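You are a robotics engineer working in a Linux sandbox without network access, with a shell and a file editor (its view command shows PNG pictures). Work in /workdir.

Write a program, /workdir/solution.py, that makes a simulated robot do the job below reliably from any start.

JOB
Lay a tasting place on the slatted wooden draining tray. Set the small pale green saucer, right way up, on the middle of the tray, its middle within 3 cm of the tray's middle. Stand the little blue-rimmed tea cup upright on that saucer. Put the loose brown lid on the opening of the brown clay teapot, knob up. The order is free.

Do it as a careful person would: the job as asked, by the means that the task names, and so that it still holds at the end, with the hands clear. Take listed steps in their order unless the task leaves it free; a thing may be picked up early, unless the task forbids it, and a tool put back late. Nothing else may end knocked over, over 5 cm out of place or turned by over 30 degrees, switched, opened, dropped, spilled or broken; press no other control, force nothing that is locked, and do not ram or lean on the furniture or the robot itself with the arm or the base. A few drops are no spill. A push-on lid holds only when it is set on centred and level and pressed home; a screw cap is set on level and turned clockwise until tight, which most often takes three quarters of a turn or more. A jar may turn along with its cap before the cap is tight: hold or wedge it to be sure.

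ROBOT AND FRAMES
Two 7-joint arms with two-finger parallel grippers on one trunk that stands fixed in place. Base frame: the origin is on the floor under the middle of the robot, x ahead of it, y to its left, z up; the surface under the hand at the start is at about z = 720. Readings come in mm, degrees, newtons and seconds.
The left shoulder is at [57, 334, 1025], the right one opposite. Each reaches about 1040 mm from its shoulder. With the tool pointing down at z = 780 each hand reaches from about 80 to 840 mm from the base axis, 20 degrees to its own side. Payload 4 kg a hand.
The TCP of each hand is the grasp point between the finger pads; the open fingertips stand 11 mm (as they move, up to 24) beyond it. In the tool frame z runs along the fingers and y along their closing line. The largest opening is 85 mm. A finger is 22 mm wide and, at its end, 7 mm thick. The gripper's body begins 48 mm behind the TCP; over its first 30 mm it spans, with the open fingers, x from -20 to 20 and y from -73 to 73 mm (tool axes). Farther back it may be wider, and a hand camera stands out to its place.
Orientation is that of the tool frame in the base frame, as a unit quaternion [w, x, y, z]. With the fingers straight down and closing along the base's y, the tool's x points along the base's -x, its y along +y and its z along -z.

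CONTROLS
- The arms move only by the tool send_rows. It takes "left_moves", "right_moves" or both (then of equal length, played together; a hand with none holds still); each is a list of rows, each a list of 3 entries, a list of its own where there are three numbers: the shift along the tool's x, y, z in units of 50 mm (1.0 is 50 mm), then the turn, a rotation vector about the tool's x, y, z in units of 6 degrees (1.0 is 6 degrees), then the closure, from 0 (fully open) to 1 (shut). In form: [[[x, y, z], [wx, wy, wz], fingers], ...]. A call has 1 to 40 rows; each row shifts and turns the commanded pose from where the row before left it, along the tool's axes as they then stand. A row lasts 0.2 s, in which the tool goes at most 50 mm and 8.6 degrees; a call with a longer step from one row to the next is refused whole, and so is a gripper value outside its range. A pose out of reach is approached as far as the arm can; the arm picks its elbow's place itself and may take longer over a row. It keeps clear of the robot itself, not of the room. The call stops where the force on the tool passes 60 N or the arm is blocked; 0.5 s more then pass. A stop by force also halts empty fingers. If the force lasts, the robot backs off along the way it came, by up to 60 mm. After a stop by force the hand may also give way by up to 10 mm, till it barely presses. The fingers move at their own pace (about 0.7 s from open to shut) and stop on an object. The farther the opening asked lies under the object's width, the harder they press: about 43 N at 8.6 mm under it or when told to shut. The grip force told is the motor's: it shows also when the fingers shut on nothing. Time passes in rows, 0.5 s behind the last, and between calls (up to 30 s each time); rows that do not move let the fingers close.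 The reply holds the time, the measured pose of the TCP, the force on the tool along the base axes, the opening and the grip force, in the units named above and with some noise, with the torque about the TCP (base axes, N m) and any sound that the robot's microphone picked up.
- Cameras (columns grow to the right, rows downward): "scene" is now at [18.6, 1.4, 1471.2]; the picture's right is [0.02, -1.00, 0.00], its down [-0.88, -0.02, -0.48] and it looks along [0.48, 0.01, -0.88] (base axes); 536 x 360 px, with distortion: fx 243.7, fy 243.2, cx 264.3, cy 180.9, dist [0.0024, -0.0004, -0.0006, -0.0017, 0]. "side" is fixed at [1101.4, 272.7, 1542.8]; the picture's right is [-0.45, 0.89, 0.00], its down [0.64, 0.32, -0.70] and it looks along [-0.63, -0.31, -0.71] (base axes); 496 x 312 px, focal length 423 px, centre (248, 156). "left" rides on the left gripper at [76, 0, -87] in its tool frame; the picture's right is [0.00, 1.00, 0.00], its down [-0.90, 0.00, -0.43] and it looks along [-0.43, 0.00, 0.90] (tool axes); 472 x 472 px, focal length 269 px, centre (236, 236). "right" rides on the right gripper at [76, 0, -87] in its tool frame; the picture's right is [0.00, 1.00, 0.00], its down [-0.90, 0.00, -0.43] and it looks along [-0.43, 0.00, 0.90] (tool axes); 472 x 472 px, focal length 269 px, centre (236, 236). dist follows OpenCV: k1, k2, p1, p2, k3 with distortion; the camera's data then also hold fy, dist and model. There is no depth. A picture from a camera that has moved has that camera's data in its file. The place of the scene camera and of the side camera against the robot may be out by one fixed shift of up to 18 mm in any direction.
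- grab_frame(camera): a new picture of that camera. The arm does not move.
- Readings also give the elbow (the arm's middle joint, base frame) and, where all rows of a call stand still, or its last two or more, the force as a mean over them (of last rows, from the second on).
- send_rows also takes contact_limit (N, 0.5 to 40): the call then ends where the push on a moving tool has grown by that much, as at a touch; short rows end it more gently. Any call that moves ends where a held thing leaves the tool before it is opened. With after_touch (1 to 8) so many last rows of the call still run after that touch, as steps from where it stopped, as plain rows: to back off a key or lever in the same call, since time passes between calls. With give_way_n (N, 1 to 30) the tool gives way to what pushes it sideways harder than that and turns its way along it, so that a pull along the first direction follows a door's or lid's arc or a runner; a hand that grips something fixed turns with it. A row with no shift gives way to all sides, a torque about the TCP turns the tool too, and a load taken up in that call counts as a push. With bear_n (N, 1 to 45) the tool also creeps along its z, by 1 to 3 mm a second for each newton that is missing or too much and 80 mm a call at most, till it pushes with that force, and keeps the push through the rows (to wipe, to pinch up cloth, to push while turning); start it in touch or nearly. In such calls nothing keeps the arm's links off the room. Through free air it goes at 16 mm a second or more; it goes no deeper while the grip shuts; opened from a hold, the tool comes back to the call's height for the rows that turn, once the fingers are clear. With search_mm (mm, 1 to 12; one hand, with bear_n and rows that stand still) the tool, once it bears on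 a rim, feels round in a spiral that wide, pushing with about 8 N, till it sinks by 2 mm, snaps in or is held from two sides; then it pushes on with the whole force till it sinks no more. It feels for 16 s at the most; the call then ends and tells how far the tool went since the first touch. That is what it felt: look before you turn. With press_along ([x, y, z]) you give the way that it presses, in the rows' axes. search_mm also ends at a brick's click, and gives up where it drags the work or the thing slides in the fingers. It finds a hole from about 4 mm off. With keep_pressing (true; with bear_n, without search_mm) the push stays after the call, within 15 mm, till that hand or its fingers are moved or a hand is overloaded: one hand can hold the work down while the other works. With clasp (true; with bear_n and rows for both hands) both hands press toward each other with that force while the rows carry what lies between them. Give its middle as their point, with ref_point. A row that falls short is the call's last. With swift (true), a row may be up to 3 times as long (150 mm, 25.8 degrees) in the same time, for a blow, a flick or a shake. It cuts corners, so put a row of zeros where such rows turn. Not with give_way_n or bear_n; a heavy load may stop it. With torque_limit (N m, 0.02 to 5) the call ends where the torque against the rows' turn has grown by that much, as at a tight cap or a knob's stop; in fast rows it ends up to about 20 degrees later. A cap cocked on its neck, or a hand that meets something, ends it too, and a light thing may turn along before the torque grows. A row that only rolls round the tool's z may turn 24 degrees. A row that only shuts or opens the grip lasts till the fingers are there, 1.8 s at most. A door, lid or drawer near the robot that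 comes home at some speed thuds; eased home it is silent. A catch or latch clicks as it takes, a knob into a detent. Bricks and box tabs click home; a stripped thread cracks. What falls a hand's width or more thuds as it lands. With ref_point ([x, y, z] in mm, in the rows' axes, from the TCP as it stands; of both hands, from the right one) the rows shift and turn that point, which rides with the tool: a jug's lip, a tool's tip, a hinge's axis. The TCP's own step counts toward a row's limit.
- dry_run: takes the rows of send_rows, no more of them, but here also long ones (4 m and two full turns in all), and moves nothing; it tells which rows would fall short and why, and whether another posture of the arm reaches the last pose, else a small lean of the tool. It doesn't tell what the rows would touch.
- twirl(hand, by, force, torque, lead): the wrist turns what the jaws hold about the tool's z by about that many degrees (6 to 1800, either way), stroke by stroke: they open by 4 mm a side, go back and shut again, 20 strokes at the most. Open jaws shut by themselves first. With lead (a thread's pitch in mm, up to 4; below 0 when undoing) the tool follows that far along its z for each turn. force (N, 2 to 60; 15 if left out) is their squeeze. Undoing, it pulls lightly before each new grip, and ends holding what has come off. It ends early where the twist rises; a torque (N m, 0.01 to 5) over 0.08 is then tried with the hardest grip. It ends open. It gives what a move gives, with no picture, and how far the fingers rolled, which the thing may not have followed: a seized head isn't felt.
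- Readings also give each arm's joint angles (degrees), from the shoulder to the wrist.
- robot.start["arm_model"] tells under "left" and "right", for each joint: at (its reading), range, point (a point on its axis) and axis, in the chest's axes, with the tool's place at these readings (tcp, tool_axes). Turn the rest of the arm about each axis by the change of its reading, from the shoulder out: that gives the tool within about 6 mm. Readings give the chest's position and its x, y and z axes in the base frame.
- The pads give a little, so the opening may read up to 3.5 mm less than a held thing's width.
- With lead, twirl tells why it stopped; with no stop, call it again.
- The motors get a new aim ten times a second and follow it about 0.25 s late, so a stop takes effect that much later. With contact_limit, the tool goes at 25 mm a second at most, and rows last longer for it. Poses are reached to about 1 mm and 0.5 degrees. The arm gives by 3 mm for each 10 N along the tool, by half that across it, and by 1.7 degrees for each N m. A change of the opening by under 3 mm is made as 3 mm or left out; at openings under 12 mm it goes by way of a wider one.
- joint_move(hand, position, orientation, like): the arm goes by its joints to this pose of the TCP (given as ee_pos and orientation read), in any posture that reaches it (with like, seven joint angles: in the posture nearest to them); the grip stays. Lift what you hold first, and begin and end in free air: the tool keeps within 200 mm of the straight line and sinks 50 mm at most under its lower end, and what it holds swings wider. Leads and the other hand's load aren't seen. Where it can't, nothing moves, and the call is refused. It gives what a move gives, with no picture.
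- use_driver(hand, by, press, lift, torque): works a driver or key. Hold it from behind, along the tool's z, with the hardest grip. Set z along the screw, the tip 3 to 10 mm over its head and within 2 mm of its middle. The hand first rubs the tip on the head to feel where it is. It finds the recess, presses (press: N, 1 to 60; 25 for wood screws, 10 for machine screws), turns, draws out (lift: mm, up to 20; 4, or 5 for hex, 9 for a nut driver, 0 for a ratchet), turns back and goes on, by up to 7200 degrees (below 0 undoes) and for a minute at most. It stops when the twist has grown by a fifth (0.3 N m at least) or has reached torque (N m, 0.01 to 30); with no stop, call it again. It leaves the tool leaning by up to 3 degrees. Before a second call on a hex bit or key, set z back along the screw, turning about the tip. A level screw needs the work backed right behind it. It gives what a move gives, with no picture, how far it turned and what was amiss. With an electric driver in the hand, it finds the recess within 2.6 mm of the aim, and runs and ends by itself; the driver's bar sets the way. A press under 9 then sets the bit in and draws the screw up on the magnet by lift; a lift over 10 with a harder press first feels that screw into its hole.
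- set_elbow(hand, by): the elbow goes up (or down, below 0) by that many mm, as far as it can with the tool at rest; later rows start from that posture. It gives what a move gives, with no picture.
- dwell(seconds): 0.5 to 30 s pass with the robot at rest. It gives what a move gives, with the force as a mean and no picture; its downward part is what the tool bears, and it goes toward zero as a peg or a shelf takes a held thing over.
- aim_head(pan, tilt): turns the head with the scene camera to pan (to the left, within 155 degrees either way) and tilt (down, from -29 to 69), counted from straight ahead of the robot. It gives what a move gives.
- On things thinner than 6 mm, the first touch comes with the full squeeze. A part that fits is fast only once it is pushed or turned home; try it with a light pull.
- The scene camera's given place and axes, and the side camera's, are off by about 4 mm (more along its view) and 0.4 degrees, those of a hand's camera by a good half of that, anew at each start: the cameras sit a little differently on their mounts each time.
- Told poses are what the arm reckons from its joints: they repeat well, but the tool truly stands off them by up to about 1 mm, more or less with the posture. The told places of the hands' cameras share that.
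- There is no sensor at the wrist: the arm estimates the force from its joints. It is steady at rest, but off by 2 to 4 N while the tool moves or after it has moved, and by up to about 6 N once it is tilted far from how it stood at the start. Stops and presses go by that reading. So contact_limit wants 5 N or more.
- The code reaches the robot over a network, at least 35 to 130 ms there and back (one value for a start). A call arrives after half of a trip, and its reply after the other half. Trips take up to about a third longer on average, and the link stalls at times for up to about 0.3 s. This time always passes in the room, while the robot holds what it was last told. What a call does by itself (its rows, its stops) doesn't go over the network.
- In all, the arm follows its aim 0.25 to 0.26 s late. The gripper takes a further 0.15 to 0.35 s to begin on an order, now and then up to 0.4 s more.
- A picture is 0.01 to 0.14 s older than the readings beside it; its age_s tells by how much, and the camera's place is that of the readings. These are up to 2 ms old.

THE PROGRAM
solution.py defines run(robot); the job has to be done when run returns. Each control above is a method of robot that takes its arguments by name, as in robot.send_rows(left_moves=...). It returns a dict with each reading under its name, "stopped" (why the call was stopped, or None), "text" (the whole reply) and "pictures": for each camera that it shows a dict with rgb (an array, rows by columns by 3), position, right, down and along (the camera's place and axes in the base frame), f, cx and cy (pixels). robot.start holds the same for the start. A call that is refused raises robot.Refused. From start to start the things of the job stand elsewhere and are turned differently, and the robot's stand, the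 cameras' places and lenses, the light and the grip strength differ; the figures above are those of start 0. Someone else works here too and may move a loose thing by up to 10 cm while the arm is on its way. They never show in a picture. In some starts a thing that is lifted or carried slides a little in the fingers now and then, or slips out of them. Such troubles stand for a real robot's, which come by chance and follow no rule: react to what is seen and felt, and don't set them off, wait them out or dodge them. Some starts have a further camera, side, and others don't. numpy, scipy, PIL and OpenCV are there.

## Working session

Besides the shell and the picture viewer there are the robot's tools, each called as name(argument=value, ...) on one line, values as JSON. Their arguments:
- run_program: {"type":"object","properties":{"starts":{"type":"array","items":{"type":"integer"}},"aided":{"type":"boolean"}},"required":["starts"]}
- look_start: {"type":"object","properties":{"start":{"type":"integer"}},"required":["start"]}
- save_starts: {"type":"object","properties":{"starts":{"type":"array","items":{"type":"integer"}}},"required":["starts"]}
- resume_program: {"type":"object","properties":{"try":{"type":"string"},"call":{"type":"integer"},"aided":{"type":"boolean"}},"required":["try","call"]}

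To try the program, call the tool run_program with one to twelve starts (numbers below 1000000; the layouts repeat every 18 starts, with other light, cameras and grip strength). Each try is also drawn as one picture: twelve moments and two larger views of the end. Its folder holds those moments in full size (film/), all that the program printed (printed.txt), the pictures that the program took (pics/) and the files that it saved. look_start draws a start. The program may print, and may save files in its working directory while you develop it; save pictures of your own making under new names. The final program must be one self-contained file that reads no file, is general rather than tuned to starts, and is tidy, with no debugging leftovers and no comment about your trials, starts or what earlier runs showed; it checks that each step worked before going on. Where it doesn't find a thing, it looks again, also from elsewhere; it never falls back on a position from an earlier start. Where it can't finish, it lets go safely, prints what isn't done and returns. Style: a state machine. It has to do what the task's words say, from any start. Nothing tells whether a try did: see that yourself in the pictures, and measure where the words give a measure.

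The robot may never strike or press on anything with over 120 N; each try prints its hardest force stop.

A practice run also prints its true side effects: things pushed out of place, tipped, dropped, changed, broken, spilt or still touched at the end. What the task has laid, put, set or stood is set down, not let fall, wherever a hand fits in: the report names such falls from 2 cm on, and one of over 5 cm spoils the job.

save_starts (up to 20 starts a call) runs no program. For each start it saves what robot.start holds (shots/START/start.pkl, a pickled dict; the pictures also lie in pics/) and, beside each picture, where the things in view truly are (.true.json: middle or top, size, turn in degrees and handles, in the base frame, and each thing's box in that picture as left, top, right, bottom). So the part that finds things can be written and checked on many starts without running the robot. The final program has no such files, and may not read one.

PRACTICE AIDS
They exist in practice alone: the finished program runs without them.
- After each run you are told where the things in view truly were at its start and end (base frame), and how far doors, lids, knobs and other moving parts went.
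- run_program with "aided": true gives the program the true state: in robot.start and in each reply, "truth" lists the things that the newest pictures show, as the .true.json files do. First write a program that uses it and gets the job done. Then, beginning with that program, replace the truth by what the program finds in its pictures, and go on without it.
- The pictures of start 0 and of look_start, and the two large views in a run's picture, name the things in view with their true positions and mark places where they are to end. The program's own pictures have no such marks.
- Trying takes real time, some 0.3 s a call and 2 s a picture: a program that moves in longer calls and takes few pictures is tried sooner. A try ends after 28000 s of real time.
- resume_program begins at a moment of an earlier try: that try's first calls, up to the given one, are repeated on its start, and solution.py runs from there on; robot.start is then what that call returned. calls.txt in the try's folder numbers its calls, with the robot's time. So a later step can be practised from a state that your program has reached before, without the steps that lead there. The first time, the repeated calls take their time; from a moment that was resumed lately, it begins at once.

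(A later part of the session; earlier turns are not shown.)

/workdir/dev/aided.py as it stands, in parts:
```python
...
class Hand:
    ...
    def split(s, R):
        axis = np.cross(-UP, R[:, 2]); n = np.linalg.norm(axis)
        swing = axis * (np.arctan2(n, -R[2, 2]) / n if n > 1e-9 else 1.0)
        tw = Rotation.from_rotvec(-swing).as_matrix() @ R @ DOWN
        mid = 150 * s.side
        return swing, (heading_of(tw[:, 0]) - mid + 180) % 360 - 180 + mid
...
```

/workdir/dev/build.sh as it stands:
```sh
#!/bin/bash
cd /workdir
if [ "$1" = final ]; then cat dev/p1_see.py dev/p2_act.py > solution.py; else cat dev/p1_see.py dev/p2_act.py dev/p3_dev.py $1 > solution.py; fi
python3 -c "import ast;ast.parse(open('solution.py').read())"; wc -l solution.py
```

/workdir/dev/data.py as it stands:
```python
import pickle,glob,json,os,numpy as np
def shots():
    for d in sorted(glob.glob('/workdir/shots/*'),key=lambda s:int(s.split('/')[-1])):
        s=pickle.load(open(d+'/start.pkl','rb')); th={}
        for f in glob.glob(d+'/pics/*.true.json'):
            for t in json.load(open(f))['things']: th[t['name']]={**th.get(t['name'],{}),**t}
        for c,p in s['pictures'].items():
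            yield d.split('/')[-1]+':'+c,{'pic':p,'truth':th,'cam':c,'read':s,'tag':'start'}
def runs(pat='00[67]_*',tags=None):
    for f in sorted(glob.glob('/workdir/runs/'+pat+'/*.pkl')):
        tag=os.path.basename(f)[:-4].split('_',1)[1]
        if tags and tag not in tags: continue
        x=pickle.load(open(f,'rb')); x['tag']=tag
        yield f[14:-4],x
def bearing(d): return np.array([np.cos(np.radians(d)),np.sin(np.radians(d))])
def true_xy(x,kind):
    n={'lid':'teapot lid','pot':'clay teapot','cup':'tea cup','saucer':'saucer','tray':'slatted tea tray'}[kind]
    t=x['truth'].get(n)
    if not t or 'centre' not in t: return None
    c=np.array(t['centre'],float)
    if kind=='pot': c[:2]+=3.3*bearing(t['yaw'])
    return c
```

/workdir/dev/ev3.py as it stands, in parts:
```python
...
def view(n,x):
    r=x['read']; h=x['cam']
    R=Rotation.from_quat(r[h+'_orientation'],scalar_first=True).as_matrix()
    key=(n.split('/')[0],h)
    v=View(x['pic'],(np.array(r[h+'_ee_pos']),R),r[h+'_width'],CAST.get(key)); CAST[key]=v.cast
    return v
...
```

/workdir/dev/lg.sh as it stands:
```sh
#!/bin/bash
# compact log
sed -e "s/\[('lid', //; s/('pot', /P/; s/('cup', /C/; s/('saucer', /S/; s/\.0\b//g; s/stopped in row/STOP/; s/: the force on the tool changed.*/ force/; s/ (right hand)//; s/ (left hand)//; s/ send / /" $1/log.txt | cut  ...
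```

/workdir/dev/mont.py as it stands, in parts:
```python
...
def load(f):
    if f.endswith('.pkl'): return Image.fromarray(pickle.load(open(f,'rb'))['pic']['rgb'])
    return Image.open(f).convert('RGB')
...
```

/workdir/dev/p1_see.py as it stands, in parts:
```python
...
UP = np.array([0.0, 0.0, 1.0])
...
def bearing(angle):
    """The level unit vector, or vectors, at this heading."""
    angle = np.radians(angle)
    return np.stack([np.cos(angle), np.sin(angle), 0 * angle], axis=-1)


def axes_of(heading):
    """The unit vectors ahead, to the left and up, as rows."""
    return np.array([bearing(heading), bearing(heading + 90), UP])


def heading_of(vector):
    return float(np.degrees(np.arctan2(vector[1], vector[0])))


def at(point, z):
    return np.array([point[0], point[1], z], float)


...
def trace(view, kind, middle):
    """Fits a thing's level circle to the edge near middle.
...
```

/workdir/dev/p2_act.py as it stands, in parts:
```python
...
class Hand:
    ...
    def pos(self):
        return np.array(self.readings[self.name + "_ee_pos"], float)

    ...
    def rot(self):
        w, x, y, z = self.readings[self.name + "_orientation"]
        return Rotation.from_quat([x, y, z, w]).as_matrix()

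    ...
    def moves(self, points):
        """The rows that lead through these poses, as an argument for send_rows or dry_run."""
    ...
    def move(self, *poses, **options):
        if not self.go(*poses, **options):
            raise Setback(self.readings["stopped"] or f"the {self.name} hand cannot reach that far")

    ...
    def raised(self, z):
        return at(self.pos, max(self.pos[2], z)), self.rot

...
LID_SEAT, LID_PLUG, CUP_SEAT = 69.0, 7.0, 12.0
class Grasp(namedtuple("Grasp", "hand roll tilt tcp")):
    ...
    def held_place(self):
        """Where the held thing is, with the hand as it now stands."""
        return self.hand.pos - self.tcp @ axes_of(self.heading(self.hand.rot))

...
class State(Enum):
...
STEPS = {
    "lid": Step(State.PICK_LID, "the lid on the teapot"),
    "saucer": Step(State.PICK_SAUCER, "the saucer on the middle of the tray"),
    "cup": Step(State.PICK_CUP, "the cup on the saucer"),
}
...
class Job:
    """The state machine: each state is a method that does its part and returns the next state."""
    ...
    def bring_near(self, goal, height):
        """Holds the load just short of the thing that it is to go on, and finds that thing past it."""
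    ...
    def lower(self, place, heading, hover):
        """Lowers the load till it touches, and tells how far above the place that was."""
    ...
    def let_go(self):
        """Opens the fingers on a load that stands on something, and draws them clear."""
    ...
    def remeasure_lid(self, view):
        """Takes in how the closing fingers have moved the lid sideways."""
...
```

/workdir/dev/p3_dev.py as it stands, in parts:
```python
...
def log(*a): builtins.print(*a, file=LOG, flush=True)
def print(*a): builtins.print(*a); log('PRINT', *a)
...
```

run_program(starts=[17,1,8,9,10,11,12,35], aided=true)

```text
start 17: the program ran to its end; ended at 307 s after 158 calls; force stops 0; side effects: none; picture: runs/013_start17/film.png
truly, at the start (base frame, mm): saucer middle [347.0, -373.0, 726.0], turned -61.0 degrees; slatted tea tray top top [587.0, -150.0, 755.0], turned -90.0 degrees; tea cup middle [376.0, -185.0, 741.0], turned 9.0 degrees; teapot lid middle [363.0, -11.0, 740.0], turned -152.0 degrees; clay teapot middle [383.0, 280.0, 760.0], turned -118.0 degrees; slop bowl middle [790.0, -550.0, 760.0], turned -90.0 degrees; tea cloth middle [512.0, -671.0, 723.0], its own corners [[364.0, -550.0, 723.0], [388.0, -809.0, 724.0], [650.0, -789.0, 724.0], [626.0, -530.0, 726.0]], 100% lying open; slatted tea tray middle [587.0, -150.0, 737.0], turned -90.0 degrees
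truly, at the end (base frame, mm): saucer middle [595.0, -146.0, 761.0], turned -56.0 degrees; slatted tea tray top top [587.0, -150.0, 755.0], turned -90.0 degrees; tea cup middle [596.0, -146.0, 788.0], turned -13.0 degrees; teapot lid middle [382.0, 279.0, 809.0], turned -133.0 degrees; clay teapot middle [384.0, 279.0, 760.0], turned -118.0 degrees; tea cloth middle [512.0, -671.0, 723.0], its own corners [[364.0, -550.0, 723.0], [388.0, -809.0, 724.0], [650.0, -789.0, 724.0], [626.0, -530.0, 726.0]], 100% lying open
SEAT_LID: the lid does not sink into the opening
SEAT_LID: stopped in row 6 (right hand): the held thing left the tool; the commanded pose is now the measured one

start 1: the program ran to its end; ended at 252 s after 123 calls; force stops 0; side effects: none; picture: runs/013_start1/film.png
truly, at the start (base frame, mm): saucer middle [414.0, -250.0, 726.0], turned -51.0 degrees; slatted tea tray top top [639.0, -50.0, 755.0], turned -90.0 degrees; tea cup middle [419.0, -85.0, 741.0], turned 68.0 degrees; teapot lid middle [417.0, 54.0, 740.0], turned 4.0 degrees; clay teapot middle [427.0, 332.0, 760.0], turned 90.0 degrees; slatted tea tray middle [639.0, -50.0, 737.0], turned -90.0 degrees; leaf dish middle [719.0, 320.0, 738.0], turned -90.0 degrees
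truly, at the end (base frame, mm): saucer middle [636.0, -45.0, 761.0], turned -96.0 degrees; slatted tea tray top top [639.0, -50.0, 755.0], turned -90.0 degrees; tea cup middle [637.0, -45.0, 788.0], turned 79.0 degrees; teapot lid middle [425.0, 334.0, 809.0], turned 41.0 degrees; clay teapot middle [427.0, 332.0, 760.0], turned 90.0 degrees; tea cloth middle [562.0, -571.0, 723.0], its own corners [[414.0, -450.0, 723.0], [438.0, -709.0, 724.0], [700.0, -689.0, 724.0], [676.0, -430.0, 726.0]], 100% lying open
PICK_SAUCER: the saucer is not in the fingers
STAND_CUP: the cup is not where it was

start 8: the program ran to its end; ended at 253 s after 130 calls; force stops 0; side effects: none; picture: runs/013_start8/film.png
truly, at the start (base frame, mm): saucer middle [450.0, -294.0, 726.0], turned -42.0 degrees; slatted tea tray top top [739.0, -100.0, 755.0], turned -90.0 degrees; tea cup middle [496.0, 101.0, 741.0], turned -12.0 degrees; teapot lid middle [512.0, 6.0, 740.0], turned 86.0 degrees; clay teapot middle [461.0, 268.0, 760.0], turned -136.0 degrees; slatted tea tray middle [739.0, -100.0, 737.0], turned -90.0 degrees; leaf dish middle [819.0, 270.0, 738.0], turned -90.0 degrees
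truly, at the end (base frame, mm): saucer middle [730.0, -104.0, 761.0], turned -133.0 degrees; slatted tea tray top top [739.0, -100.0, 755.0], turned -90.0 degrees; tea cup middle [732.0, -105.0, 788.0], turned -50.0 degrees; teapot lid middle [457.0, 266.0, 809.0], turned 121.0 degrees; clay teapot middle [461.0, 268.0, 760.0], turned -136.0 degrees; tea cloth middle [562.0, -621.0, 723.0], its own corners [[414.0, -500.0, 723.0], [438.0, -759.0, 724.0], [700.0, -738.0, 724.0], [676.0, -480.0, 726.0]], 100% lying open
PICK_LID: the lid is not where it was
PICK_SAUCER: stopped in row 13 (right hand): the held thing left the tool; the commanded pose is now the measured one
PICK_SAUCER: stopped in row 13 (right hand): the held thing left the tool; the commanded pose is now the measured one

start 9: the program ran to its end; ended at 183 s after 86 calls; force stops 0; side effects: none; picture: runs/013_start9/film.png
truly, at the start (base frame, mm): saucer middle [487.0, -222.0, 726.0], turned -171.0 degrees; slatted tea tray top top [759.0, -50.0, 755.0], turned -90.0 degrees; tea cup middle [474.0, -25.0, 741.0], turned -156.0 degrees; teapot lid middle [389.0, 182.0, 740.0], turned 163.0 degrees; clay teapot middle [561.0, 444.0, 760.0], turned 16.0 degrees; leaf dish middle [839.0, 320.0, 738.0], turned -90.0 degrees
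truly, at the end (base frame, mm): saucer middle [753.0, -51.0, 761.0], turned 121.0 degrees; slatted tea tray top top [759.0, -50.0, 755.0], turned -90.0 degrees; tea cup middle [754.0, -50.0, 788.0], turned -139.0 degrees; teapot lid middle [562.0, 444.0, 809.0], turned -160.0 degrees; clay teapot middle [561.0, 444.0, 760.0], turned 16.0 degrees; tea cloth middle [562.0, -571.0, 723.0], its own corners [[414.0, -450.0, 723.0], [438.0, -709.0, 724.0], [700.0, -688.0, 724.0], [676.0, -430.0, 726.0]], 100% lying open

start 10: the program ran to its end; ended at 200 s after 98 calls; force stops 0; side effects: none; picture: runs/013_start10/film.png
truly, at the start (base frame, mm): saucer middle [488.0, -379.0, 726.0], turned -7.0 degrees; slatted tea tray top top [754.0, -100.0, 755.0], turned -90.0 degrees; tea cup middle [400.0, 106.0, 741.0], turned -30.0 degrees; teapot lid middle [552.0, -99.0, 740.0], turned -148.0 degrees; clay teapot middle [461.0, 282.0, 760.0], turned 104.0 degrees; slatted tea tray middle [754.0, -100.0, 737.0], turned -90.0 degrees; slop bowl middle [840.0, -500.0, 760.0], turned -90.0 degrees
truly, at the end (base frame, mm): saucer middle [758.0, -109.0, 761.0], turned 99.0 degrees; slatted tea tray top top [754.0, -100.0, 755.0], turned -90.0 degrees; tea cup middle [758.0, -109.0, 788.0], turned -63.0 degrees; teapot lid middle [458.0, 284.0, 809.0], turned -112.0 degrees; clay teapot middle [461.0, 282.0, 760.0], turned 104.0 degrees; tea cloth middle [562.0, -621.0, 723.0], its own corners [[414.0, -500.0, 723.0], [438.0, -759.0, 724.0], [700.0, -739.0, 724.0], [676.0, -480.0, 726.0]], 100% lying open
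PICK_LID: the lid is not where it was

start 11: the program ran to its end; ended at 529 s after 309 calls; force stops 0; side effects: none; picture: runs/013_start11/film.png
truly, at the start (base frame, mm): saucer middle [405.0, -198.0, 726.0], turned -70.0 degrees; slatted tea tray top top [700.0, -29.0, 755.0], turned -90.0 degrees; tea cup middle [384.0, 3.0, 741.0], turned 76.0 degrees; teapot lid middle [483.0, 164.0, 740.0], turned -52.0 degrees; clay teapot middle [568.0, 400.0, 760.0], turned -166.0 degrees; slatted tea tray middle [700.0, -29.0, 737.0], turned -90.0 degrees; leaf dish middle [780.0, 341.0, 738.0], turned -90.0 degrees
truly, at the end (base frame, mm): saucer middle [695.0, -23.0, 761.0], turned -14.0 degrees; slatted tea tray top top [700.0, -29.0, 755.0], turned -90.0 degrees; tea cup middle [695.0, -24.0, 788.0], turned 34.0 degrees; teapot lid middle [567.0, 399.0, 809.0], turned -13.0 degrees; clay teapot middle [568.0, 399.0, 760.0], turned -166.0 degrees; tea cloth middle [562.0, -621.0, 723.0], its own corners [[414.0, -500.0, 723.0], [438.0, -759.0, 724.0], [700.0, -739.0, 724.0], [676.0, -480.0, 726.0]], 100% lying open
SEAT_LID: the lid does not sink into the opening
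SEAT_LID: the lid does not sink into the opening
SEAT_LID: the lid does not sink into the opening
PICK_SAUCER: stopped in row 20 (left hand): the held thing left the tool; the commanded pose is now the measured one
PICK_SAUCER: the saucer is not in the fingers

start 12: the program ran to its end; ended at 200 s after 99 calls; force stops 0; side effects: none; picture: runs/013_start12/film.png
truly, at the start (base frame, mm): saucer middle [434.0, -320.0, 726.0], turned 34.0 degrees; slatted tea tray top top [700.0, -84.0, 755.0], turned -90.0 degrees; tea cup middle [375.0, 17.0, 741.0], turned -92.0 degrees; teapot lid middle [388.0, 176.0, 740.0], turned -55.0 degrees; clay teapot middle [644.0, 293.0, 760.0], turned 95.0 degrees; slatted tea tray middle [700.0, -84.0, 737.0], turned -90.0 degrees; leaf dish middle [780.0, 286.0, 738.0], turned -90.0 degrees
truly, at the end (base frame, mm): saucer middle [691.0, -80.0, 761.0], turned 123.0 degrees; slatted tea tray top top [700.0, -84.0, 755.0], turned -90.0 degrees; tea cup middle [691.0, -80.0, 788.0], turned -88.0 degrees; teapot lid middle [645.0, 296.0, 809.0], turned -33.0 degrees; clay teapot middle [644.0, 293.0, 760.0], turned 95.0 degrees; tea cloth middle [562.0, -671.0, 723.0], its own corners [[414.0, -550.0, 723.0], [438.0, -809.0, 724.0], [700.0, -789.0, 724.0], [676.0, -530.0, 726.0]], 100% lying open

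start 35: the program ran to its end; ended at 216 s after 109 calls; force stops 0; side effects: none; picture: runs/013_start35/film.png
truly, at the start (base frame, mm): saucer middle [347.0, -373.0, 726.0], turned -61.0 degrees; slatted tea tray top top [587.0, -150.0, 755.0], turned -90.0 degrees; tea cup middle [376.0, -185.0, 741.0], turned 9.0 degrees; teapot lid middle [363.0, -11.0, 740.0], turned -152.0 degrees; clay teapot middle [383.0, 280.0, 760.0], turned -118.0 degrees; slatted tea tray middle [587.0, -150.0, 737.0], turned -90.0 degrees; leaf dish middle [667.0, 220.0, 738.0], turned -90.0 degrees
truly, at the end (base frame, mm): saucer middle [584.0, -158.0, 761.0], turned -62.0 degrees; slatted tea tray top top [587.0, -150.0, 755.0], turned -90.0 degrees; tea cup middle [584.0, -158.0, 788.0], turned 9.0 degrees; teapot lid middle [383.0, 277.0, 809.0], turned -124.0 degrees; clay teapot middle [383.0, 280.0, 760.0], turned -118.0 degrees; tea cloth middle [512.0, -671.0, 723.0], its own corners [[364.0, -550.0, 723.0], [388.0, -809.0, 724.0], [650.0, -789.0, 724.0], [626.0, -530.0, 726.0]], 100% lying open
PICK_LID: the lid is not where it was
```

```bash
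cd /workdir && for d in runs/013_start*; do echo == $d; grep -E "LOAD lid|GAP lid|OFFSET|PRINT SEAT" $d/log.txt | sed -E 's/ +GAP lid ([-0-9.]+) xyerr.*/\1/' | cut -c1-60 | tr '\n' ' '; echo; done; dev/lg.sh runs/013_start1 180 | awk '/STATE pick_saucer/{f=1} f' | head -90
```

```text
== runs/013_start1
  LOAD lid left roll 180 tilt 0 hd -38 -1   OFFSET [-3.2 -0.8  0. ] 0.2 
== runs/013_start10
  LOAD lid left roll 180 tilt 0 hd -41 -7   LOAD lid left roll 180 tilt 0 hd -37 -7   OFFSET [-1.4 -1.5  0. ] 1.5 
== runs/013_start11
  LOAD lid left roll 180 tilt 0 hd -21 8   OFFSET [ 2.8 -2.1  0. ] 6.5 7.1 6.2 6.9 6.2 5.8 5.1 7.0 6.7 7.2 6.1 7.1 6.1 5.5 5.7 6.8 7.0 PRINT SEAT_LID: the lid does not sink into the opening   LOAD lid left roll 180 tilt 0 hd -22 8   OFFSET [ 2.8 -2.1  0. ] 7.7 9.1 7.7 9.0 8.0 7.8 6.7 7.9 8.4 9.2 7.6 8.8 8.1 6.9 6.8 7.9 8.6 PRINT SEAT_LID: the lid does not sink into the opening   LOAD lid left roll 180 tilt 0 hd -24 8   OFFSET [ 2.8 -2.1  0. ] 6.3 6.8 6.2 6.8 6.2 5.5 5.6 6.9 6.8 6.8 6.2 6.7 6.3 4.6 5.5 6.4 6.6 PRINT SEAT_LID: the lid does not sink into the opening   LOAD lid left roll 180 tilt 0 hd -24 8   OFFSET [ 2.8 -2.1  0. ] 6.2 7.1 6.1 7.0 6.5 4.9 4.6 6.9 7.0 6.9 5.9 7.2 6.4 0.1 
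== runs/013_start12
  LOAD lid left roll 180 tilt 0 hd -25 -4   OFFSET [1.6 2.4 0. ] 5.6 6.6 5.4 6.3 5.9 5.9 5.2 -0.5 
== runs/013_start17
  LOAD lid left roll 180 tilt 0 hd -49 -10   OFFSET [2.6 0.4 0. ] 6.8 8.1 6.5 7.4 7.6 6.6 5.7 6.8 6.9 8.9 6.2 7.0 6.6 6.8 5.0 6.1 7.2 PRINT SEAT_LID: the lid does not sink into the opening   LOAD lid right roll 180 tilt 12 hd 46 62 PRINT SEAT_LID: stopped in row 6 (right hand): the held thin   LOAD lid right roll 180 tilt 12 hd 46 62   OFFSET [2.6 0.4 0. ] 6.4 13.0 6.4 
== runs/013_start35
  LOAD lid left roll 180 tilt 0 hd -48 -10   LOAD lid right roll 180 tilt 12 hd 34 62   OFFSET [ 1.8 -2.6  0. ] 6.3 7.3 6.1 7.0 6.1 0.3 
== runs/013_start8
  LOAD lid left roll 180 tilt 0 hd -36 -9   LOAD lid left roll 180 tilt 0 hd -43 -9   OFFSET [-2.4 -0.5  0. ] -0.1 
== runs/013_start9
  LOAD lid left roll 180 tilt 0 hd -24 13   OFFSET [-3.5 -0.8  0. ] -0.1 
STATE pick_saucer call 29
  30 left t63 [479.2, -44.6, 1035] F [0.8, 0.4, -0.6] w 85.1 n 12 
  PIC 31 09_pick_saucer.pkl left ([425, 334, 809], 0)), P([427, 332, 760], 0)), C([419, -85, 741], 0)), S([414, -250, 726], 0))]
  TRAY Tray(middle=array([640., -55., 755.]), yaw=0) [639, -50, 737]
  SPOT saucer False [ 409.5 -247.4  720. ] ([414, -250, 726], 0) 
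  VERIFY saucer False
  32 left t66 [377.5, -248.3, 910.1] F [1.1, -2.5, -0.9] w 85.1 n 9 
  PIC 33 10_pick_saucer.pkl left ([425, 334, 809], 0)), P([427, 332, 760], 0)), C([419, -85, 741], 0)), S([414, -250, 726], 0))]
  SPOT saucer True [ 414.5 -255.2  720. ] ([414, -250, 726], 0) 
  34 left t71 [420.5, 470.5, 1038.1] F [0, -0.7, 1.1] w 85.1 n 21 
  LOAD saucer right roll -90 tilt 50 hd 102 56
  36 right t79 [431.8, -336.1, 818.4] F [-1.7, 1.2, -1.3] w 20 n 32 
  37 right t81 [429.9, -326.3, 766.7] F [-2.7, 2.1, -0.5] w 20 n 3 
  38 right t84 [430.7, -327, 747.8] F [-1.8, 1.2, 3] w 19.6 n 13 STOP 13 force
  39 right t85 [429.6, -325.8, 748.7] F [-2.1, 1.4, 0.6] w 20 n 1 
  PIC 40 11_pick_saucer.pkl right ([425, 334, 809], 0)), P([427, 332, 760], 0)), C([419, -85, 741], 0)), S([414, -250, 726], 0))]
  41 right t87 [426.1, -304.3, 748.9] F [-1, 0.6, 0.7] w 20 n 8 
  42 right t89 [426.1, -304.3, 749.1] F [-1.7, 0.3, 2.1] w 5.9 n 2 
  44 right t94 [407.5, -224.3, 836.7] F [0.3, -1.2, 0.4] w 3.2 n 23 
  45 right t95 [407.9, -224.3, 836.5] F [0.6, -0.8, 0.5] w 3.2 n 5 STOP 3 force
  46 right t97 [407.9, -224.3, 836.6] F [1.5, -0.6, -0.4] w 16 n 2 
  47 right t98 [407.3, -224.1, 818.6] F [0.2, 1.7, 0.9] w 16 n 5 
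  48 right t100 [407.4, -224, 818.5] F [0.2, 1.5, 0.9] w 0 n 2 
PRINT PICK_SAUCER: the saucer is not in the fingers
STATE recover call 48
  49 right t101 [407.4, -224, 818.5] F [0.2, 1.6, 0.9] w 20 n 2 
  50 right t103 [407.6, -224.3, 858.7] F [-0.5, -0.7, -0.3] w 20 n 4 
STATE decide call 50
STATE pick_saucer call 50
  51 right t109 [483.1, -55.8, 1034.4] F [1.2, -0.8, -0.4] w 85.1 n 30 
  PIC 52 12_pick_saucer.pkl right ([425, 334, 809], 0)), P([427, 332, 760], 0)), C([419, -85, 741], 0)), S([415, -255, 726], 0))]
  TRAY Tray(middle=array([635., -45., 755.]), yaw=0) [639, -50, 737]
  SPOT saucer False [ 414.5 -255.2  720. ] ([415, -255, 726], 0) 
  VERIFY saucer False
  53 right t113 [420.9, -470.8, 1039.2] F [0.8, -1.8, 0.2] w 85.1 n 13 
  54 left t118 [383, -254.8, 909.8] F [0.8, -1.9, -0.6] w 85.1 n 21 
  PIC 55 13_pick_saucer.pkl left ([425, 334, 809], 0)), P([427, 332, 760], 0)), C([419, -85, 741], 0)), S([415, -255, 726], 0))]
  SPOT saucer True [ 415.4 -260.5  720. ] ([415, -255, 726], 0) 
  56 left t124 [421.5, 468.8, 1039.3] F [0.5, -1.7, 0.3] w 85.1 n 21 
  LOAD saucer right roll -90 tilt 50 hd 102 57
  58 right t132 [431.4, -340.6, 819.3] F [-2.1, -0.5, 0.1] w 20 n 32 
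  59 right t133 [430, -331.8, 766.3] F [-1.8, 0, 1.3] w 20 n 3 
  60 right t136 [430, -332.3, 748] F [-1.7, -0.1, 2.8] w 19.6 n 13 STOP 13 force
  61 right t137 [429.8, -331.3, 747.9] F [-2, 1.1, -0.4] w 20 n 1 
  PIC 62 14_pick_saucer.pkl right ([425, 334, 809], 0)), P([427, 332, 760], 0)), C([419, -85, 741], 0)), S([415, -255, 726], 0))]
  63 right t140 [425.3, -309.2, 749.6] F [-2.7, 0.7, -0.1] w 20 n 8 
  64 right t141 [425.3, -309.3, 749.5] F [-2.5, 0.8, 1.6] w 5.9 n 2 
  66 right t146 [409.8, -227.6, 836.4] F [1.4, -1.4, -2.1] w 4 n 22 
  67 right t148 [409.3, -227.7, 835.1] F [0.3, -0.8, -0.7] w 4 n 5 STOP 4 force
  68 right t149 [409.4, -227.8, 835.1] F [0.7, -1, -0.6] w 16 n 2 
  69 right t151 [409, -227.7, 816.8] F [0.4, 0.7, 0.8] w 16 n 5 
  70 right t152 [409, -227.7, 816.9] F [0.4, 0.3, 1.2] w 10.4 n 2 
  71 right t156 [422.5, -296, 783.3] F [-2.7, 1.9, -0.2] w 7.9 n 14 
STATE lay_saucer call 71
  72 right t158 [423, -295.8, 847.1] F [-2.6, 0.6, -2] w 7.9 n 7 
  73 right t161 [608.5, -84.9, 842.8] F [-1.8, 0.7, 0.3] w 7.9 n 13 
  74 right t167 [609.7, -84.7, 796.1] F [-0.8, 0.7, 1.3] w 7.9 n 29 STOP 28 force
  75 right t168 [609.6, -84.6, 795] F [-0.9, 0.4, 0] w 20.3 n 2 
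  76 right t171 [590.1, -114, 786.1] F [1, -0.6, -0.7] w 20 n 8 
  77 right t172 [589.8, -113.9, 845.6] F [-0.9, 0.7, -1.6] w 20 n 4 
  78 right t178 [477.7, -44.7, 1034.1] F [1.8, 0, 0.8] w 85.1 n 24 
  PIC 79 15_lay_saucer.pkl right ([425, 334, 809], 0)), P([427, 332, 760], 0)), C([419, -85, 741], 0)), S([636, -45, 761], 0))]
  TRAY Tray(middle=array([635., -45., 755.]), yaw=0) [639, -50, 737]
  SPOT saucer True [631.4 -42.4 755. ] ([636, -45, 761], 0) 
  VERIFY saucer True
STATE decide call 79
STATE pick_cup call 79
  80 right t180 [379.8, -85.8, 908.6] F [1.7, 0.1, 0.4] w 85.1 n 7 
  PIC 81 16_pick_cup.pkl right ([425, 334, 809], 0)), P([427, 332, 760], 0)), C([419, -85, 741], 0)), S([636, -45, 761], 0))]
  SPOT cup True [414.3 -83.4 720. ] ([419, -85, 741], 0) None
  82 right t184 [421.5, -471, 1039.2] F [2.7, 0.1, 2] w 85.1 n 13 
  LOAD cup left roll 180 tilt 25 hd -49 -33
  84 left t189 [370.7, -32.5, 824.7] F [-1.2, -1.2, 0.1] w 85.1 n 17 
  PIC 85 17_pick_cup.pkl left ([425, 334, 809], 0)), P([427, 332, 760], 0)), C([419, -85, 741], 0)), S([636, -45, 761], 0))]
  MEAS cup [415.9 -88.1 720.9] exp [414.3 -83.4 720. ] ([419, -85, 741], 0)
  86 left t191 [415.8, -88.4, 815.5] F [-2.2, -0.6, 0] w 85.1 n 5 
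  87 left t194 [415.8, -88.1, 759.4] F [0.4, -1.3, 0.4] w 85.1 n 12 
  PIC 88 18_pick_cup.pkl left ([425, 334, 809], 0)), P([427, 332, 760], 0)), C([419, -85, 741], 0)), S([636, -45, 761], 0))]
  MEAS cup [415.6 -88.4 720.8] exp [415.9 -88.1 720. ] ([419, -85, 741], 0)
  89 left t196 [415.8, -88.2, 760.5] F [-0.2, -0.1, 1.3] w 61.2 n 2 
STATE stand_cup call 89
  90 left t198 [415.8, -87.7, 812.5] F [-0.3, -1.4, -1.1] w 60.8 n 6 
  91 left t200 [576.2, -6.6, 837.8] F [-0.1, -1.3, -1] w 60.8 n 8 
  PIC 92 19_stand_cup.pkl left ([425, 334, 809], 0)), P([427, 332, 760], 0)), C([578, -7, 799], 9)), S([636, -45, 761], 0))]
  SPOT saucer True [634.6 -48.9 755. ] ([636, -45, 761], 0) 
PRINT STAND_CUP: the cup is not where it was
STATE recover call 92
  93 left t201 [575, -6.3, 824.4] F [-1.3, -0.5, 0.5] w 60.8 n 2 
  94 left t204 [415.9, -88.1, 791.4] F [-1.3, -1.9, -1.3] w 60.8 n 9 
  95 left t206 [416.4, -88.6, 776.3] F [-0.2, -0.4, 0.4] w 60.8 n 19 STOP 10 force
```

```bash
cd /workdir && grep -h "GAP lid" runs/013_start*/log.txt | sed -E 's/.*\[(.*)\]/\1/' | python3 -c "
import sys,numpy as np
a=np.array([[float(x) for x in l.split()] for l in sys.stdin]); print(len(a),a.mean(0),a.std(0))"
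cat > dev/x_search.py <<'E'


# dev: lid only, aimed off, search_mm
for _k in ('saucer', 'cup'): del STEPS[_k]
MOST_TRIES = 2
_rl = Job.remeasure_lid
def _off(self, view):
    _rl(self, view)
    rng = np.random.default_rng(int(self.robot.start['left_ee_pos'][0] * 10))
    d = rng.uniform(3.0, 5.0) * bearing(rng.uniform(-100, 100)); log('  OFFSET', d)
    self.load = self.load._replace(grasp=self.load.grasp._replace(tcp=self.load.grasp.tcp + d))
Job.remeasure_lid = _off
def _feel(self, seat, heading):
    h = self.hand
    r = self.robot.send_rows(**h.moves([(h.pos, h.rot)] * 2), bear_n=8, search_mm=6, press_along=(h.rot.T @ -UP).tolist())
    h.readings.update(r); log('  SEARCH', r['text'][:900]); log('  AFTER', self.load.grasp.held_place() - seat)
Job.feel_for_seat = _feel
E
dev/build.sh dev/x_search.py
```

```text
103 [ 0.03786408 -0.0038835 ] [0.44089858 0.36281594]
1119 solution.py
```

run_program(starts=[17,1,8,9,11,6], aided=true)

```text
start 17: the program ran to its end; ended at 76 s after 34 calls; force stops 0; side effects: none; picture: runs/014_start17/film.png
truly, at the start (base frame, mm): saucer middle [347.0, -373.0, 726.0], turned -61.0 degrees; slatted tea tray top top [587.0, -150.0, 755.0], turned -90.0 degrees; tea cup middle [376.0, -185.0, 741.0], turned 9.0 degrees; teapot lid middle [363.0, -11.0, 740.0], turned -152.0 degrees; clay teapot middle [383.0, 280.0, 760.0], turned -118.0 degrees; slop bowl middle [790.0, -550.0, 760.0], turned -90.0 degrees; tea cloth middle [512.0, -671.0, 723.0], its own corners [[364.0, -550.0, 723.0], [388.0, -809.0, 724.0], [650.0, -789.0, 724.0], [626.0, -530.0, 726.0]], 100% lying open; slatted tea tray middle [587.0, -150.0, 737.0], turned -90.0 degrees
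truly, at the end (base frame, mm): saucer middle [347.0, -373.0, 726.0], turned -61.0 degrees; slatted tea tray top top [587.0, -150.0, 755.0], turned -90.0 degrees; tea cup middle [376.0, -185.0, 741.0], turned 9.0 degrees; teapot lid middle [381.0, 275.0, 809.0], turned -114.0 degrees; clay teapot middle [383.0, 279.0, 760.0], turned -118.0 degrees; tea cloth middle [512.0, -671.0, 723.0], its own corners [[364.0, -550.0, 723.0], [388.0, -809.0, 724.0], [650.0, -789.0, 724.0], [626.0, -530.0, 726.0]], 100% lying open

start 1: the program ran to its end; ended at 98 s after 44 calls; force stops 0; side effects: none; picture: runs/014_start1/film.png
truly, at the start (base frame, mm): saucer middle [414.0, -250.0, 726.0], turned -51.0 degrees; slatted tea tray top top [639.0, -50.0, 755.0], turned -90.0 degrees; tea cup middle [419.0, -85.0, 741.0], turned 68.0 degrees; teapot lid middle [417.0, 54.0, 740.0], turned 4.0 degrees; clay teapot middle [427.0, 332.0, 760.0], turned 90.0 degrees; slatted tea tray middle [639.0, -50.0, 737.0], turned -90.0 degrees; leaf dish middle [719.0, 320.0, 738.0], turned -90.0 degrees
truly, at the end (base frame, mm): saucer middle [414.0, -250.0, 726.0], turned -51.0 degrees; slatted tea tray top top [639.0, -50.0, 755.0], turned -90.0 degrees; tea cup middle [419.0, -85.0, 741.0], turned 68.0 degrees; teapot lid middle [430.0, 337.0, 812.0], turned 47.0 degrees; clay teapot middle [427.0, 334.0, 760.0], turned 89.0 degrees; tea cloth middle [562.0, -571.0, 723.0], its own corners [[414.0, -450.0, 723.0], [438.0, -709.0, 724.0], [700.0, -689.0, 724.0], [676.0, -430.0, 726.0]], 100% lying open
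SEAT_LID: stopped in row 6 (left hand): the held thing left the tool; the commanded pose is now the measured one
SEAT_LID: the left hand cannot reach that far
Not done: the lid on the teapot.

start 8: the program ran to its end; ended at 111 s after 52 calls; force stops 0; side effects: none; picture: runs/014_start8/film.png
truly, at the start (base frame, mm): saucer middle [450.0, -294.0, 726.0], turned -42.0 degrees; slatted tea tray top top [739.0, -100.0, 755.0], turned -90.0 degrees; tea cup middle [496.0, 101.0, 741.0], turned -12.0 degrees; teapot lid middle [512.0, 6.0, 740.0], turned 86.0 degrees; clay teapot middle [461.0, 268.0, 760.0], turned -136.0 degrees; slatted tea tray middle [739.0, -100.0, 737.0], turned -90.0 degrees; leaf dish middle [819.0, 270.0, 738.0], turned -90.0 degrees
truly, at the end (base frame, mm): saucer middle [450.0, -294.0, 726.0], turned -42.0 degrees; slatted tea tray top top [739.0, -100.0, 755.0], turned -90.0 degrees; tea cup middle [496.0, 101.0, 741.0], turned -12.0 degrees; teapot lid middle [461.0, 265.0, 809.0], turned 119.0 degrees; clay teapot middle [462.0, 265.0, 760.0], turned -128.0 degrees; tea cloth middle [562.0, -621.0, 723.0], its own corners [[414.0, -500.0, 723.0], [438.0, -759.0, 724.0], [700.0, -738.0, 724.0], [676.0, -480.0, 726.0]], 100% lying open
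SEAT_LID: the left hand cannot reach that far
PICK_LID: the pot is not to be seen
Not done: the lid on the teapot.

start 9: the program ran to its end; ended at 123 s after 54 calls; force stops 0; side effects: none; picture: runs/014_start9/film.png
truly, at the start (base frame, mm): saucer middle [487.0, -222.0, 726.0], turned -171.0 degrees; slatted tea tray top top [759.0, -50.0, 755.0], turned -90.0 degrees; tea cup middle [474.0, -25.0, 741.0], turned -156.0 degrees; teapot lid middle [389.0, 182.0, 740.0], turned 163.0 degrees; clay teapot middle [561.0, 444.0, 760.0], turned 16.0 degrees; leaf dish middle [839.0, 320.0, 738.0], turned -90.0 degrees
truly, at the end (base frame, mm): saucer middle [487.0, -222.0, 726.0], turned -171.0 degrees; slatted tea tray top top [759.0, -50.0, 755.0], turned -90.0 degrees; tea cup middle [474.0, -25.0, 741.0], turned -156.0 degrees; teapot lid middle [576.0, 446.0, 812.0], turned -153.0 degrees; clay teapot middle [571.0, 445.0, 760.0], turned 18.0 degrees; tea cloth middle [562.0, -571.0, 723.0], its own corners [[414.0, -450.0, 723.0], [438.0, -709.0, 724.0], [700.0, -688.0, 724.0], [676.0, -430.0, 726.0]], 100% lying open
SEAT_LID: the left hand cannot reach that far
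PICK_LID: the pot is not to be seen
Not done: the lid on the teapot.

start 11: the program ran to its end; ended at 62 s after 33 calls; force stops 0; side effects: none; picture: runs/014_start11/film.png
truly, at the start (base frame, mm): saucer middle [405.0, -198.0, 726.0], turned -70.0 degrees; slatted tea tray top top [700.0, -29.0, 755.0], turned -90.0 degrees; tea cup middle [384.0, 3.0, 741.0], turned 76.0 degrees; teapot lid middle [483.0, 164.0, 740.0], turned -52.0 degrees; clay teapot middle [568.0, 400.0, 760.0], turned -166.0 degrees; slatted tea tray middle [700.0, -29.0, 737.0], turned -90.0 degrees; leaf dish middle [780.0, 341.0, 738.0], turned -90.0 degrees
truly, at the end (base frame, mm): saucer middle [405.0, -198.0, 726.0], turned -70.0 degrees; slatted tea tray top top [700.0, -29.0, 755.0], turned -90.0 degrees; tea cup middle [384.0, 3.0, 741.0], turned 76.0 degrees; teapot lid middle [563.0, 399.0, 809.0], turned -23.0 degrees; clay teapot middle [566.0, 401.0, 760.0], turned -169.0 degrees; tea cloth middle [562.0, -621.0, 723.0], its own corners [[414.0, -500.0, 723.0], [438.0, -759.0, 724.0], [700.0, -739.0, 724.0], [676.0, -480.0, 726.0]], 100% lying open

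start 6: the program ran to its end; ended at 136 s after 64 calls; force stops 0; side effects: none; picture: runs/014_start6/film.png
truly, at the start (base frame, mm): saucer middle [494.0, -316.0, 726.0], turned -24.0 degrees; slatted tea tray top top [787.0, -50.0, 755.0], turned -90.0 degrees; tea cup middle [487.0, -86.0, 741.0], turned -34.0 degrees; teapot lid middle [487.0, 271.0, 740.0], turned -95.0 degrees; clay teapot middle [729.0, 421.0, 760.0], turned -88.0 degrees; leaf dish middle [867.0, 320.0, 738.0], turned -90.0 degrees; slatted tea tray middle [787.0, -50.0, 737.0], turned -90.0 degrees
truly, at the end (base frame, mm): saucer middle [494.0, -316.0, 726.0], turned -24.0 degrees; slatted tea tray top top [787.0, -50.0, 755.0], turned -90.0 degrees; tea cup middle [487.0, -86.0, 741.0], turned -34.0 degrees; teapot lid middle [730.0, 415.0, 812.0], turned -70.0 degrees; clay teapot middle [729.0, 419.0, 760.0], turned -85.0 degrees; tea cloth middle [612.0, -571.0, 723.0], its own corners [[464.0, -450.0, 723.0], [488.0, -709.0, 724.0], [750.0, -689.0, 724.0], [726.0, -430.0, 726.0]], 100% lying open
SEAT_LID: the left hand cannot reach that far
PICK_LID: the pot is not to be seen
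Not done: the lid on the teapot.
```

```bash
cd /workdir && for s in 17 1 8 9 11 6; do echo == $s; dev/lg.sh runs/014_start$s 330 | awk '/OFFSET/{f=1} f' | grep -v "^left_\|^right_\|^t:\|^chest\|^head\|^$" | head -12; done
```

```text
== 17
  OFFSET [-0.3 -3.6 -0. ]
  24 left t53 [382.5, 272.8, 855] F [2.1, 0.7, 1.4] w 19.2 n 9 
  25 left t55 [382.6, 273.6, 845.4] F [-0.5, -0.1, 3] w 19.2 n 13 STOP 7 force
  GAP lid 5.7 xyerr [0.3 0.4]
  26 left t59 [382.2, 274.8, 839.4] F [1.7, -0.8, 0.8] w 19.2 n 2 STOP 2: it sank and bears again, or is held from two sides; the commanded pose
  SEARCH t: 59.3
left joints allow a turn about the tool's z of: [260, -250]
the left tool went since the first touch: [-0.7, 1.3, -5.7]
  AFTER [-0.1  1.6 -0.3]
  27 left t61 [382.2, 274.8, 839.4] F [1.9, -0.6, 0.6] w 45.2 n 2 
  28 left t62 [382.2, 274.9, 900.1] F [1.9, 1, 1.6] w 45.2 n 4 
  29 left t65 [419.4, 470.7, 1039.5] F [0.5, -1.2, 0.3] w 45.2 n 9 
== 1
  OFFSET [4.2 0.6 0. ]
  38 left t72 [433.3, 336.7, 855.7] F [-0.8, 0, 1] w 19.3 n 9 
  39 left t74 [433, 337, 847] F [-1.2, 0, 0.1] w 19.3 n 13 STOP 8 force
  GAP lid 6.9 xyerr [-0.4  0.1]
  40 left t91 [428.5, 337.9, 842.4] F [4.2, -5.5, 9.4] w 19.3 n 2 
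  SEARCH t: 90.8
left joints allow a turn about the tool's z of: [250, -250]
the left tool went since the first touch: [-4.4, 1, -4.1]
  AFTER [-4.9  1.   2.3]
  41 left t93 [428.8, 337.9, 842.4] F [0.2, -0.5, 1.3] w 45.2 n 2 
  42 left t94 [425.5, 341.9, 898] F [-0.3, 0.6, -0.2] w 45.2 n 4 
PRINT SEAT_LID: the left hand cannot reach that far
== 8
  OFFSET [3.4 0.4 0. ]
  24 left t48 [462.8, 266.2, 855.4] F [-1.3, 0.4, -0.9] w 20.1 n 9 
  25 left t50 [462.4, 266.1, 845.3] F [-0.6, -0.3, 0.1] w 20.1 n 13 STOP 8 force
  GAP lid 5.8 xyerr [-0.4 -0.2]
  26 left t67 [456.2, 266.5, 842.1] F [4.5, -2.6, 6.8] w 19.6 n 2 
  SEARCH t: 67.1
left joints allow a turn about the tool's z of: [240, -240]
the left tool went since the first touch: [-5.7, 0.5, -2.7]
  AFTER [-6.6  0.2  2.6]
  27 left t69 [456.8, 265.6, 843] F [0, 0.8, 0.4] w 45.2 n 2 
  28 left t71 [452.6, 268.6, 897.4] F [-0.9, -0.3, -0.5] w 45.2 n 4 
PRINT SEAT_LID: the left hand cannot reach that far
== 9
  OFFSET [4.5 0.6 0. ]
  26 left t58 [566.8, 445.8, 854.5] F [0.8, -0.9, -1.2] w 19.5 n 9 
  27 left t60 [566.8, 445.8, 846.1] F [-0.4, -0.5, 1.1] w 19.5 n 13 STOP 7 force
  GAP lid 6.7 xyerr [ 0.4 -0.4]
  28 left t77 [561.8, 444.8, 843.8] F [6.4, -5.1, 7.5] w 19.2 n 2 
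  SEARCH t: 77.4
left joints allow a turn about the tool's z of: [220, -220]
the left tool went since the first touch: [-4.8, -0.5, -2]
  AFTER [-4.6 -1.4  4.4]
  29 left t80 [562.6, 444.6, 843.7] F [2, -2.1, -1.5] w 44.8 n 2 
  30 left t81 [558.2, 447.1, 898.8] F [0.9, 0.1, -1.6] w 44.8 n 4 
PRINT SEAT_LID: the left hand cannot reach that far
== 11
  OFFSET [0.8 4.4 0. ]
  24 left t47 [566.1, 404.7, 855] F [-0.3, 0, 0] w 20.1 n 9 
  25 left t48 [566.5, 404.2, 849] F [-1.4, -0.7, 1] w 20.1 n 13 STOP 6 force
  GAP lid 9.5 xyerr [ 0.5 -0.1]
  26 left t54 [563.3, 403.3, 842.1] F [-1, -1, 0.9] w 20.1 n 2 STOP 2: it sank and bears again, or is held from two sides; the commanded pose
  SEARCH t: 54.1
left joints allow a turn about the tool's z of: [220, -220]
the left tool went since the first touch: [-3.6, -1, -6.7]
  AFTER [-2.7 -1.   2.6]
  27 left t56 [563.3, 403.3, 842.2] F [-1, 0, 0.6] w 45.6 n 2 
  28 left t57 [563.9, 403.4, 902.5] F [-0.4, 0.7, 0] w 45.6 n 4 
  29 left t59 [532.7, 402.6, 919.5] F [-1, 0.5, 0.3] w 85.1 n 6 
== 6
  OFFSET [ 3.5 -3.5 -0. ]
  36 left t73 [730.6, 413.4, 854.1] F [1.1, -1.4, -1.5] w 19.6 n 9 
  37 left t75 [730.8, 413.2, 846] F [1, -1.2, -0.5] w 19.6 n 13 STOP 9 force
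  GAP lid 7 xyerr [0.4 0.2]
  38 left t92 [726.7, 414, 842.3] F [-0.1, -1.4, 6.8] w 19.2 n 2 
  SEARCH t: 92.2
left joints allow a turn about the tool's z of: [190, -180]
the left tool went since the first touch: [-4.8, 0.8, -3.6]
  AFTER [-3.8  0.9  3.3]
  39 left t94 [726.6, 414, 842.4] F [1.1, -1.5, 0.3] w 45.2 n 2 
  40 left t96 [726.7, 413.5, 896.6] F [1.8, -1, -1.6] w 45.2 n 4 
PRINT SEAT_LID: the left hand cannot reach that far
```

```bash
cd /workdir && cat > dev/ev6.py <<'E'
import sys; sys.path.insert(0,'dev')
from ev3 import *
import collections
rows=collections.defaultdict(dict)
for pat in sys.argv[1:]:
  for n,x in runs(pat,['pick_lid','seat_lid']):
    r=x['read']; h=x['cam']; v=view(n,x); run=n.split('/')[0]
    R=Rotation.from_quat(r[h+'_orientation'],scalar_first=True).as_matrix(); p=np.array(r[h+'_ee_pos'])
    hd=heading_of(R[:,0]); A=axes_of(hd)
    if x['tag']=='pick_lid' and 830<p[2]<842:
        c=true_xy(x,'lid'); m,sh=trace(v,'lid',at(c,727.5)); rows[run]['lid']=A@(m-at(c,727.5))
    if x['tag']=='seat_lid' and r[h+'_width']<30:
        c=true_xy(x,'pot'); m,sh=trace(v,'pot',at(c,796)); rows[run]['pot']=A@(m-at(c,796))
        c=true_xy(x,'lid'); rows[run]['inhand']=A@(p-c)
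        m,sh=trace(v,'lid',c-12.5*UP); rows[run]['held']=A@(m-(c-12.5*UP)); rows[run]['tilt']=x['truth']['teapot lid']['tilt']
D=[]
for k,r in rows.items():
    if len(r)==5: print(k,r['lid'],r['pot'],r['held'],r['inhand'],r['tilt']); D.append([*(r['pot']-r['lid']),*(r['pot']-r['held'])])
D=np.array(D); np.set_printoptions(precision=2); print(D.mean(0),D.std(0))
E
python3 dev/ev6.py '01[1-4]_*'
```

```text
011_start1 [ 0.3 -3.9  0.8] [ 1.6 -4.9  1. ] [ 0.6 -4.9  0.8] [-0.8  0.5 30.7] 1
011_start3 [-0.1  2.2 -2.9] [ 0.5  2.4 -1.5] [-1.2  2.2 -2.7] [ 0.2 -0.6 30.9] 1
012_start0 [3.8 0.1 0.6] [ 4.3 -0.2  2.3] [2.8 1.2 1.5] [ 3.5 -0.5 34.3] 3
012_start13 [ 1.8  0.3 -3.8] [ 2.   0.4 -2.5] [ 0.5 -0.4 -4.5] [ 2.2 -0.1 30.9] 0
012_start14 [-1.6  2.1 -2.8] [-0.9  2.2 -0.8] [-1.9  2.2 -3.2] [-0.9  1.3 29.5] 0
012_start15 [-0.4 -1.9 -0.2] [-0.4 -1.9  1.7] [-1.4 -1.4 -1.3] [-0.  -0.4 31.1] 1
012_start16 [1.5 0.6 5.7] [2.3 1.1 7.7] [1.5 0.8 5.4] [ 2.6 -0.2 30.8] 0
012_start17 [0.1 1.4 1.4] [-0.1  0.6  3.6] [-0.2  1.5  2.1] [-3.8  0.9 33.3] 1
012_start2 [-0.4  3.5 -0.1] [-0.1  2.4  0.1] [-0.4  2.5 -0.4] [ 0.2  0.3 30.6] 0
012_start3 [-0.   2.  -2.9] [ 0.5  2.4 -1.5] [-0.5  1.7 -2.5] [ 0.4 -0.5 31.2] 0
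012_start4 [ 0.6 -2.   4.8] [ 1.8 -2.2  7. ] [ 0.7 -2.4  4.9] [ 0.3 -0.3 31.1] 0
012_start5 [-0.2 -0.2 -1.8] [ 0.2 -1.  -0.3] [-0.5  0.5 -0.2] [-1.9  0.5 29.6] 0
012_start6 [-3.   1.6 -2.9] [-3.   1.6 -0.5] [-3.   1.4 -2.6] [-7.5 -0.7 32. ] 1
012_start7 [-2.3  1.9  0.7] [-2.7  2.8  2.2] [-3.3  1.5  1.4] [-2.5 -0.2 31.5] 1
013_start1 [ 0.6 -3.9  0.5] [ 1.7 -4.9  1.3] [ 0.9 -5.5  0.8] [ 1.1 -0.6 30.5] 0
013_start10 [-1.6  0.2 -0.3] [-2.3  0.2  1.4] [-2.6  0.2  0.7] [-2.4 -0.4 32.1] 0
013_start11 [0.8 3.2 1. ] [1.8 3.3 3.2] [0.3 3.  0. ] [ 0.4  0.6 31. ] 1
013_start12 [ 2.7 -0.2  7.4] [ 3.1 -0.4  9.2] [1.8 0.1 7.9] [ 3.2  0.1 30.7] 0
013_start17 [0.7 0.7 1.6] [0.6 1.3 3.9] [-0.   1.1  2.9] [-3.2  0.2 33.2] 0
013_start35 [ 0.2  0.7 -1.3] [ 0.3 -0.1  0.9] [-0.1  1.5 -0.7] [-2.6  1.5 32.5] 0
013_start8 [ 0.1  1.9 -1.1] [ 0.1  2.5 -0.4] [-0.7  2.1 -0.6] [-0.8  0.5 30.5] 1
013_start9 [-2.1  1.  -8.8] [-1.7  0.9 -7.1] [-2.6  0.6 -8.8] [-3.1  0.3 29.8] 0
014_start1 [ 0.5 -4.6  0.6] [ 1.7 -4.7  1.1] [ 0.8 -5.4  1.6] [ 1.7  0.3 32.8] 0
014_start11 [0.7 2.8 1. ] [1.2 3.1 3.1] [-0.3  3.4  0. ] [ 0.1  0.8 33. ] 1
014_start17 [ 0.3 -2.1  1.7] [ 1.  -1.9  2.9] [-1.1 -1.9  2.2] [ 0.8  0.  31.2] 0
014_start6 [-3.4  1.6 -2.3] [-2.6  1.8 -0. ] [-3.   2.2 -1.7] [-3.4 -0.9 29.7] 1
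014_start8 [-0.8  1.6 -2. ] [-0.1  2.9 -0.6] [-0.7  1.9 -0.3] [ 0.  -0.1 31. ] 0
014_start9 [-2.1  1.1 -9. ] [-1.5  1.1 -6.9] [-2.5  0.7 -8.4] [-2.7 -0.2 30.7] 1
[ 0.45 -0.04  1.59  0.91  0.01  1.3 ] [0.48 0.57 0.62 0.48 0.69 0.97]
```

```bash
cd /workdir && cat > dev/x_map.py <<'E'


# dev: lid only, map the hole
for _k in ('saucer', 'cup'): del STEPS[_k]
MOST_TRIES = 3
def _seat(self):
    CUR['state'] = 'seat_lid'
    heading = self.load.goal_heading
    self.remeasure_lid(self.bring_near("pot", LID_SEAT + 38))
    seat = self.where["pot"] + LID_SEAT * UP
    A = axes_of(heading); out = []
    for r in (0, 1.5, 2.5, 3.5):
        for a in (np.arange(0, 360, 60.) + 30 * (r == 2.5) if r else [0]):
            g = self.lower(seat + r * bearing(heading + a), heading, 13)
            e = A @ (self.load.grasp.held_place() - seat); out.append((e[0], e[1], g))
    self.hand.move(self.hand.raised(self.hand.pos[2] + 20))
    self.bring_near("pot", LID_SEAT + 38); log('POTSHIFT', A @ (self.where['pot'] + LID_SEAT * UP - seat))
    log('MAP', [[round(float(v), 1) for v in o] for o in out])
    self.done.add('lid')
    self.lower(self.where['pot'] + LID_SEAT * UP, heading, 13); self.let_go()
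    return State.FINISH
Job.seat_lid = _seat
E
dev/build.sh dev/x_map.py
```

```text
1124 solution.py
```

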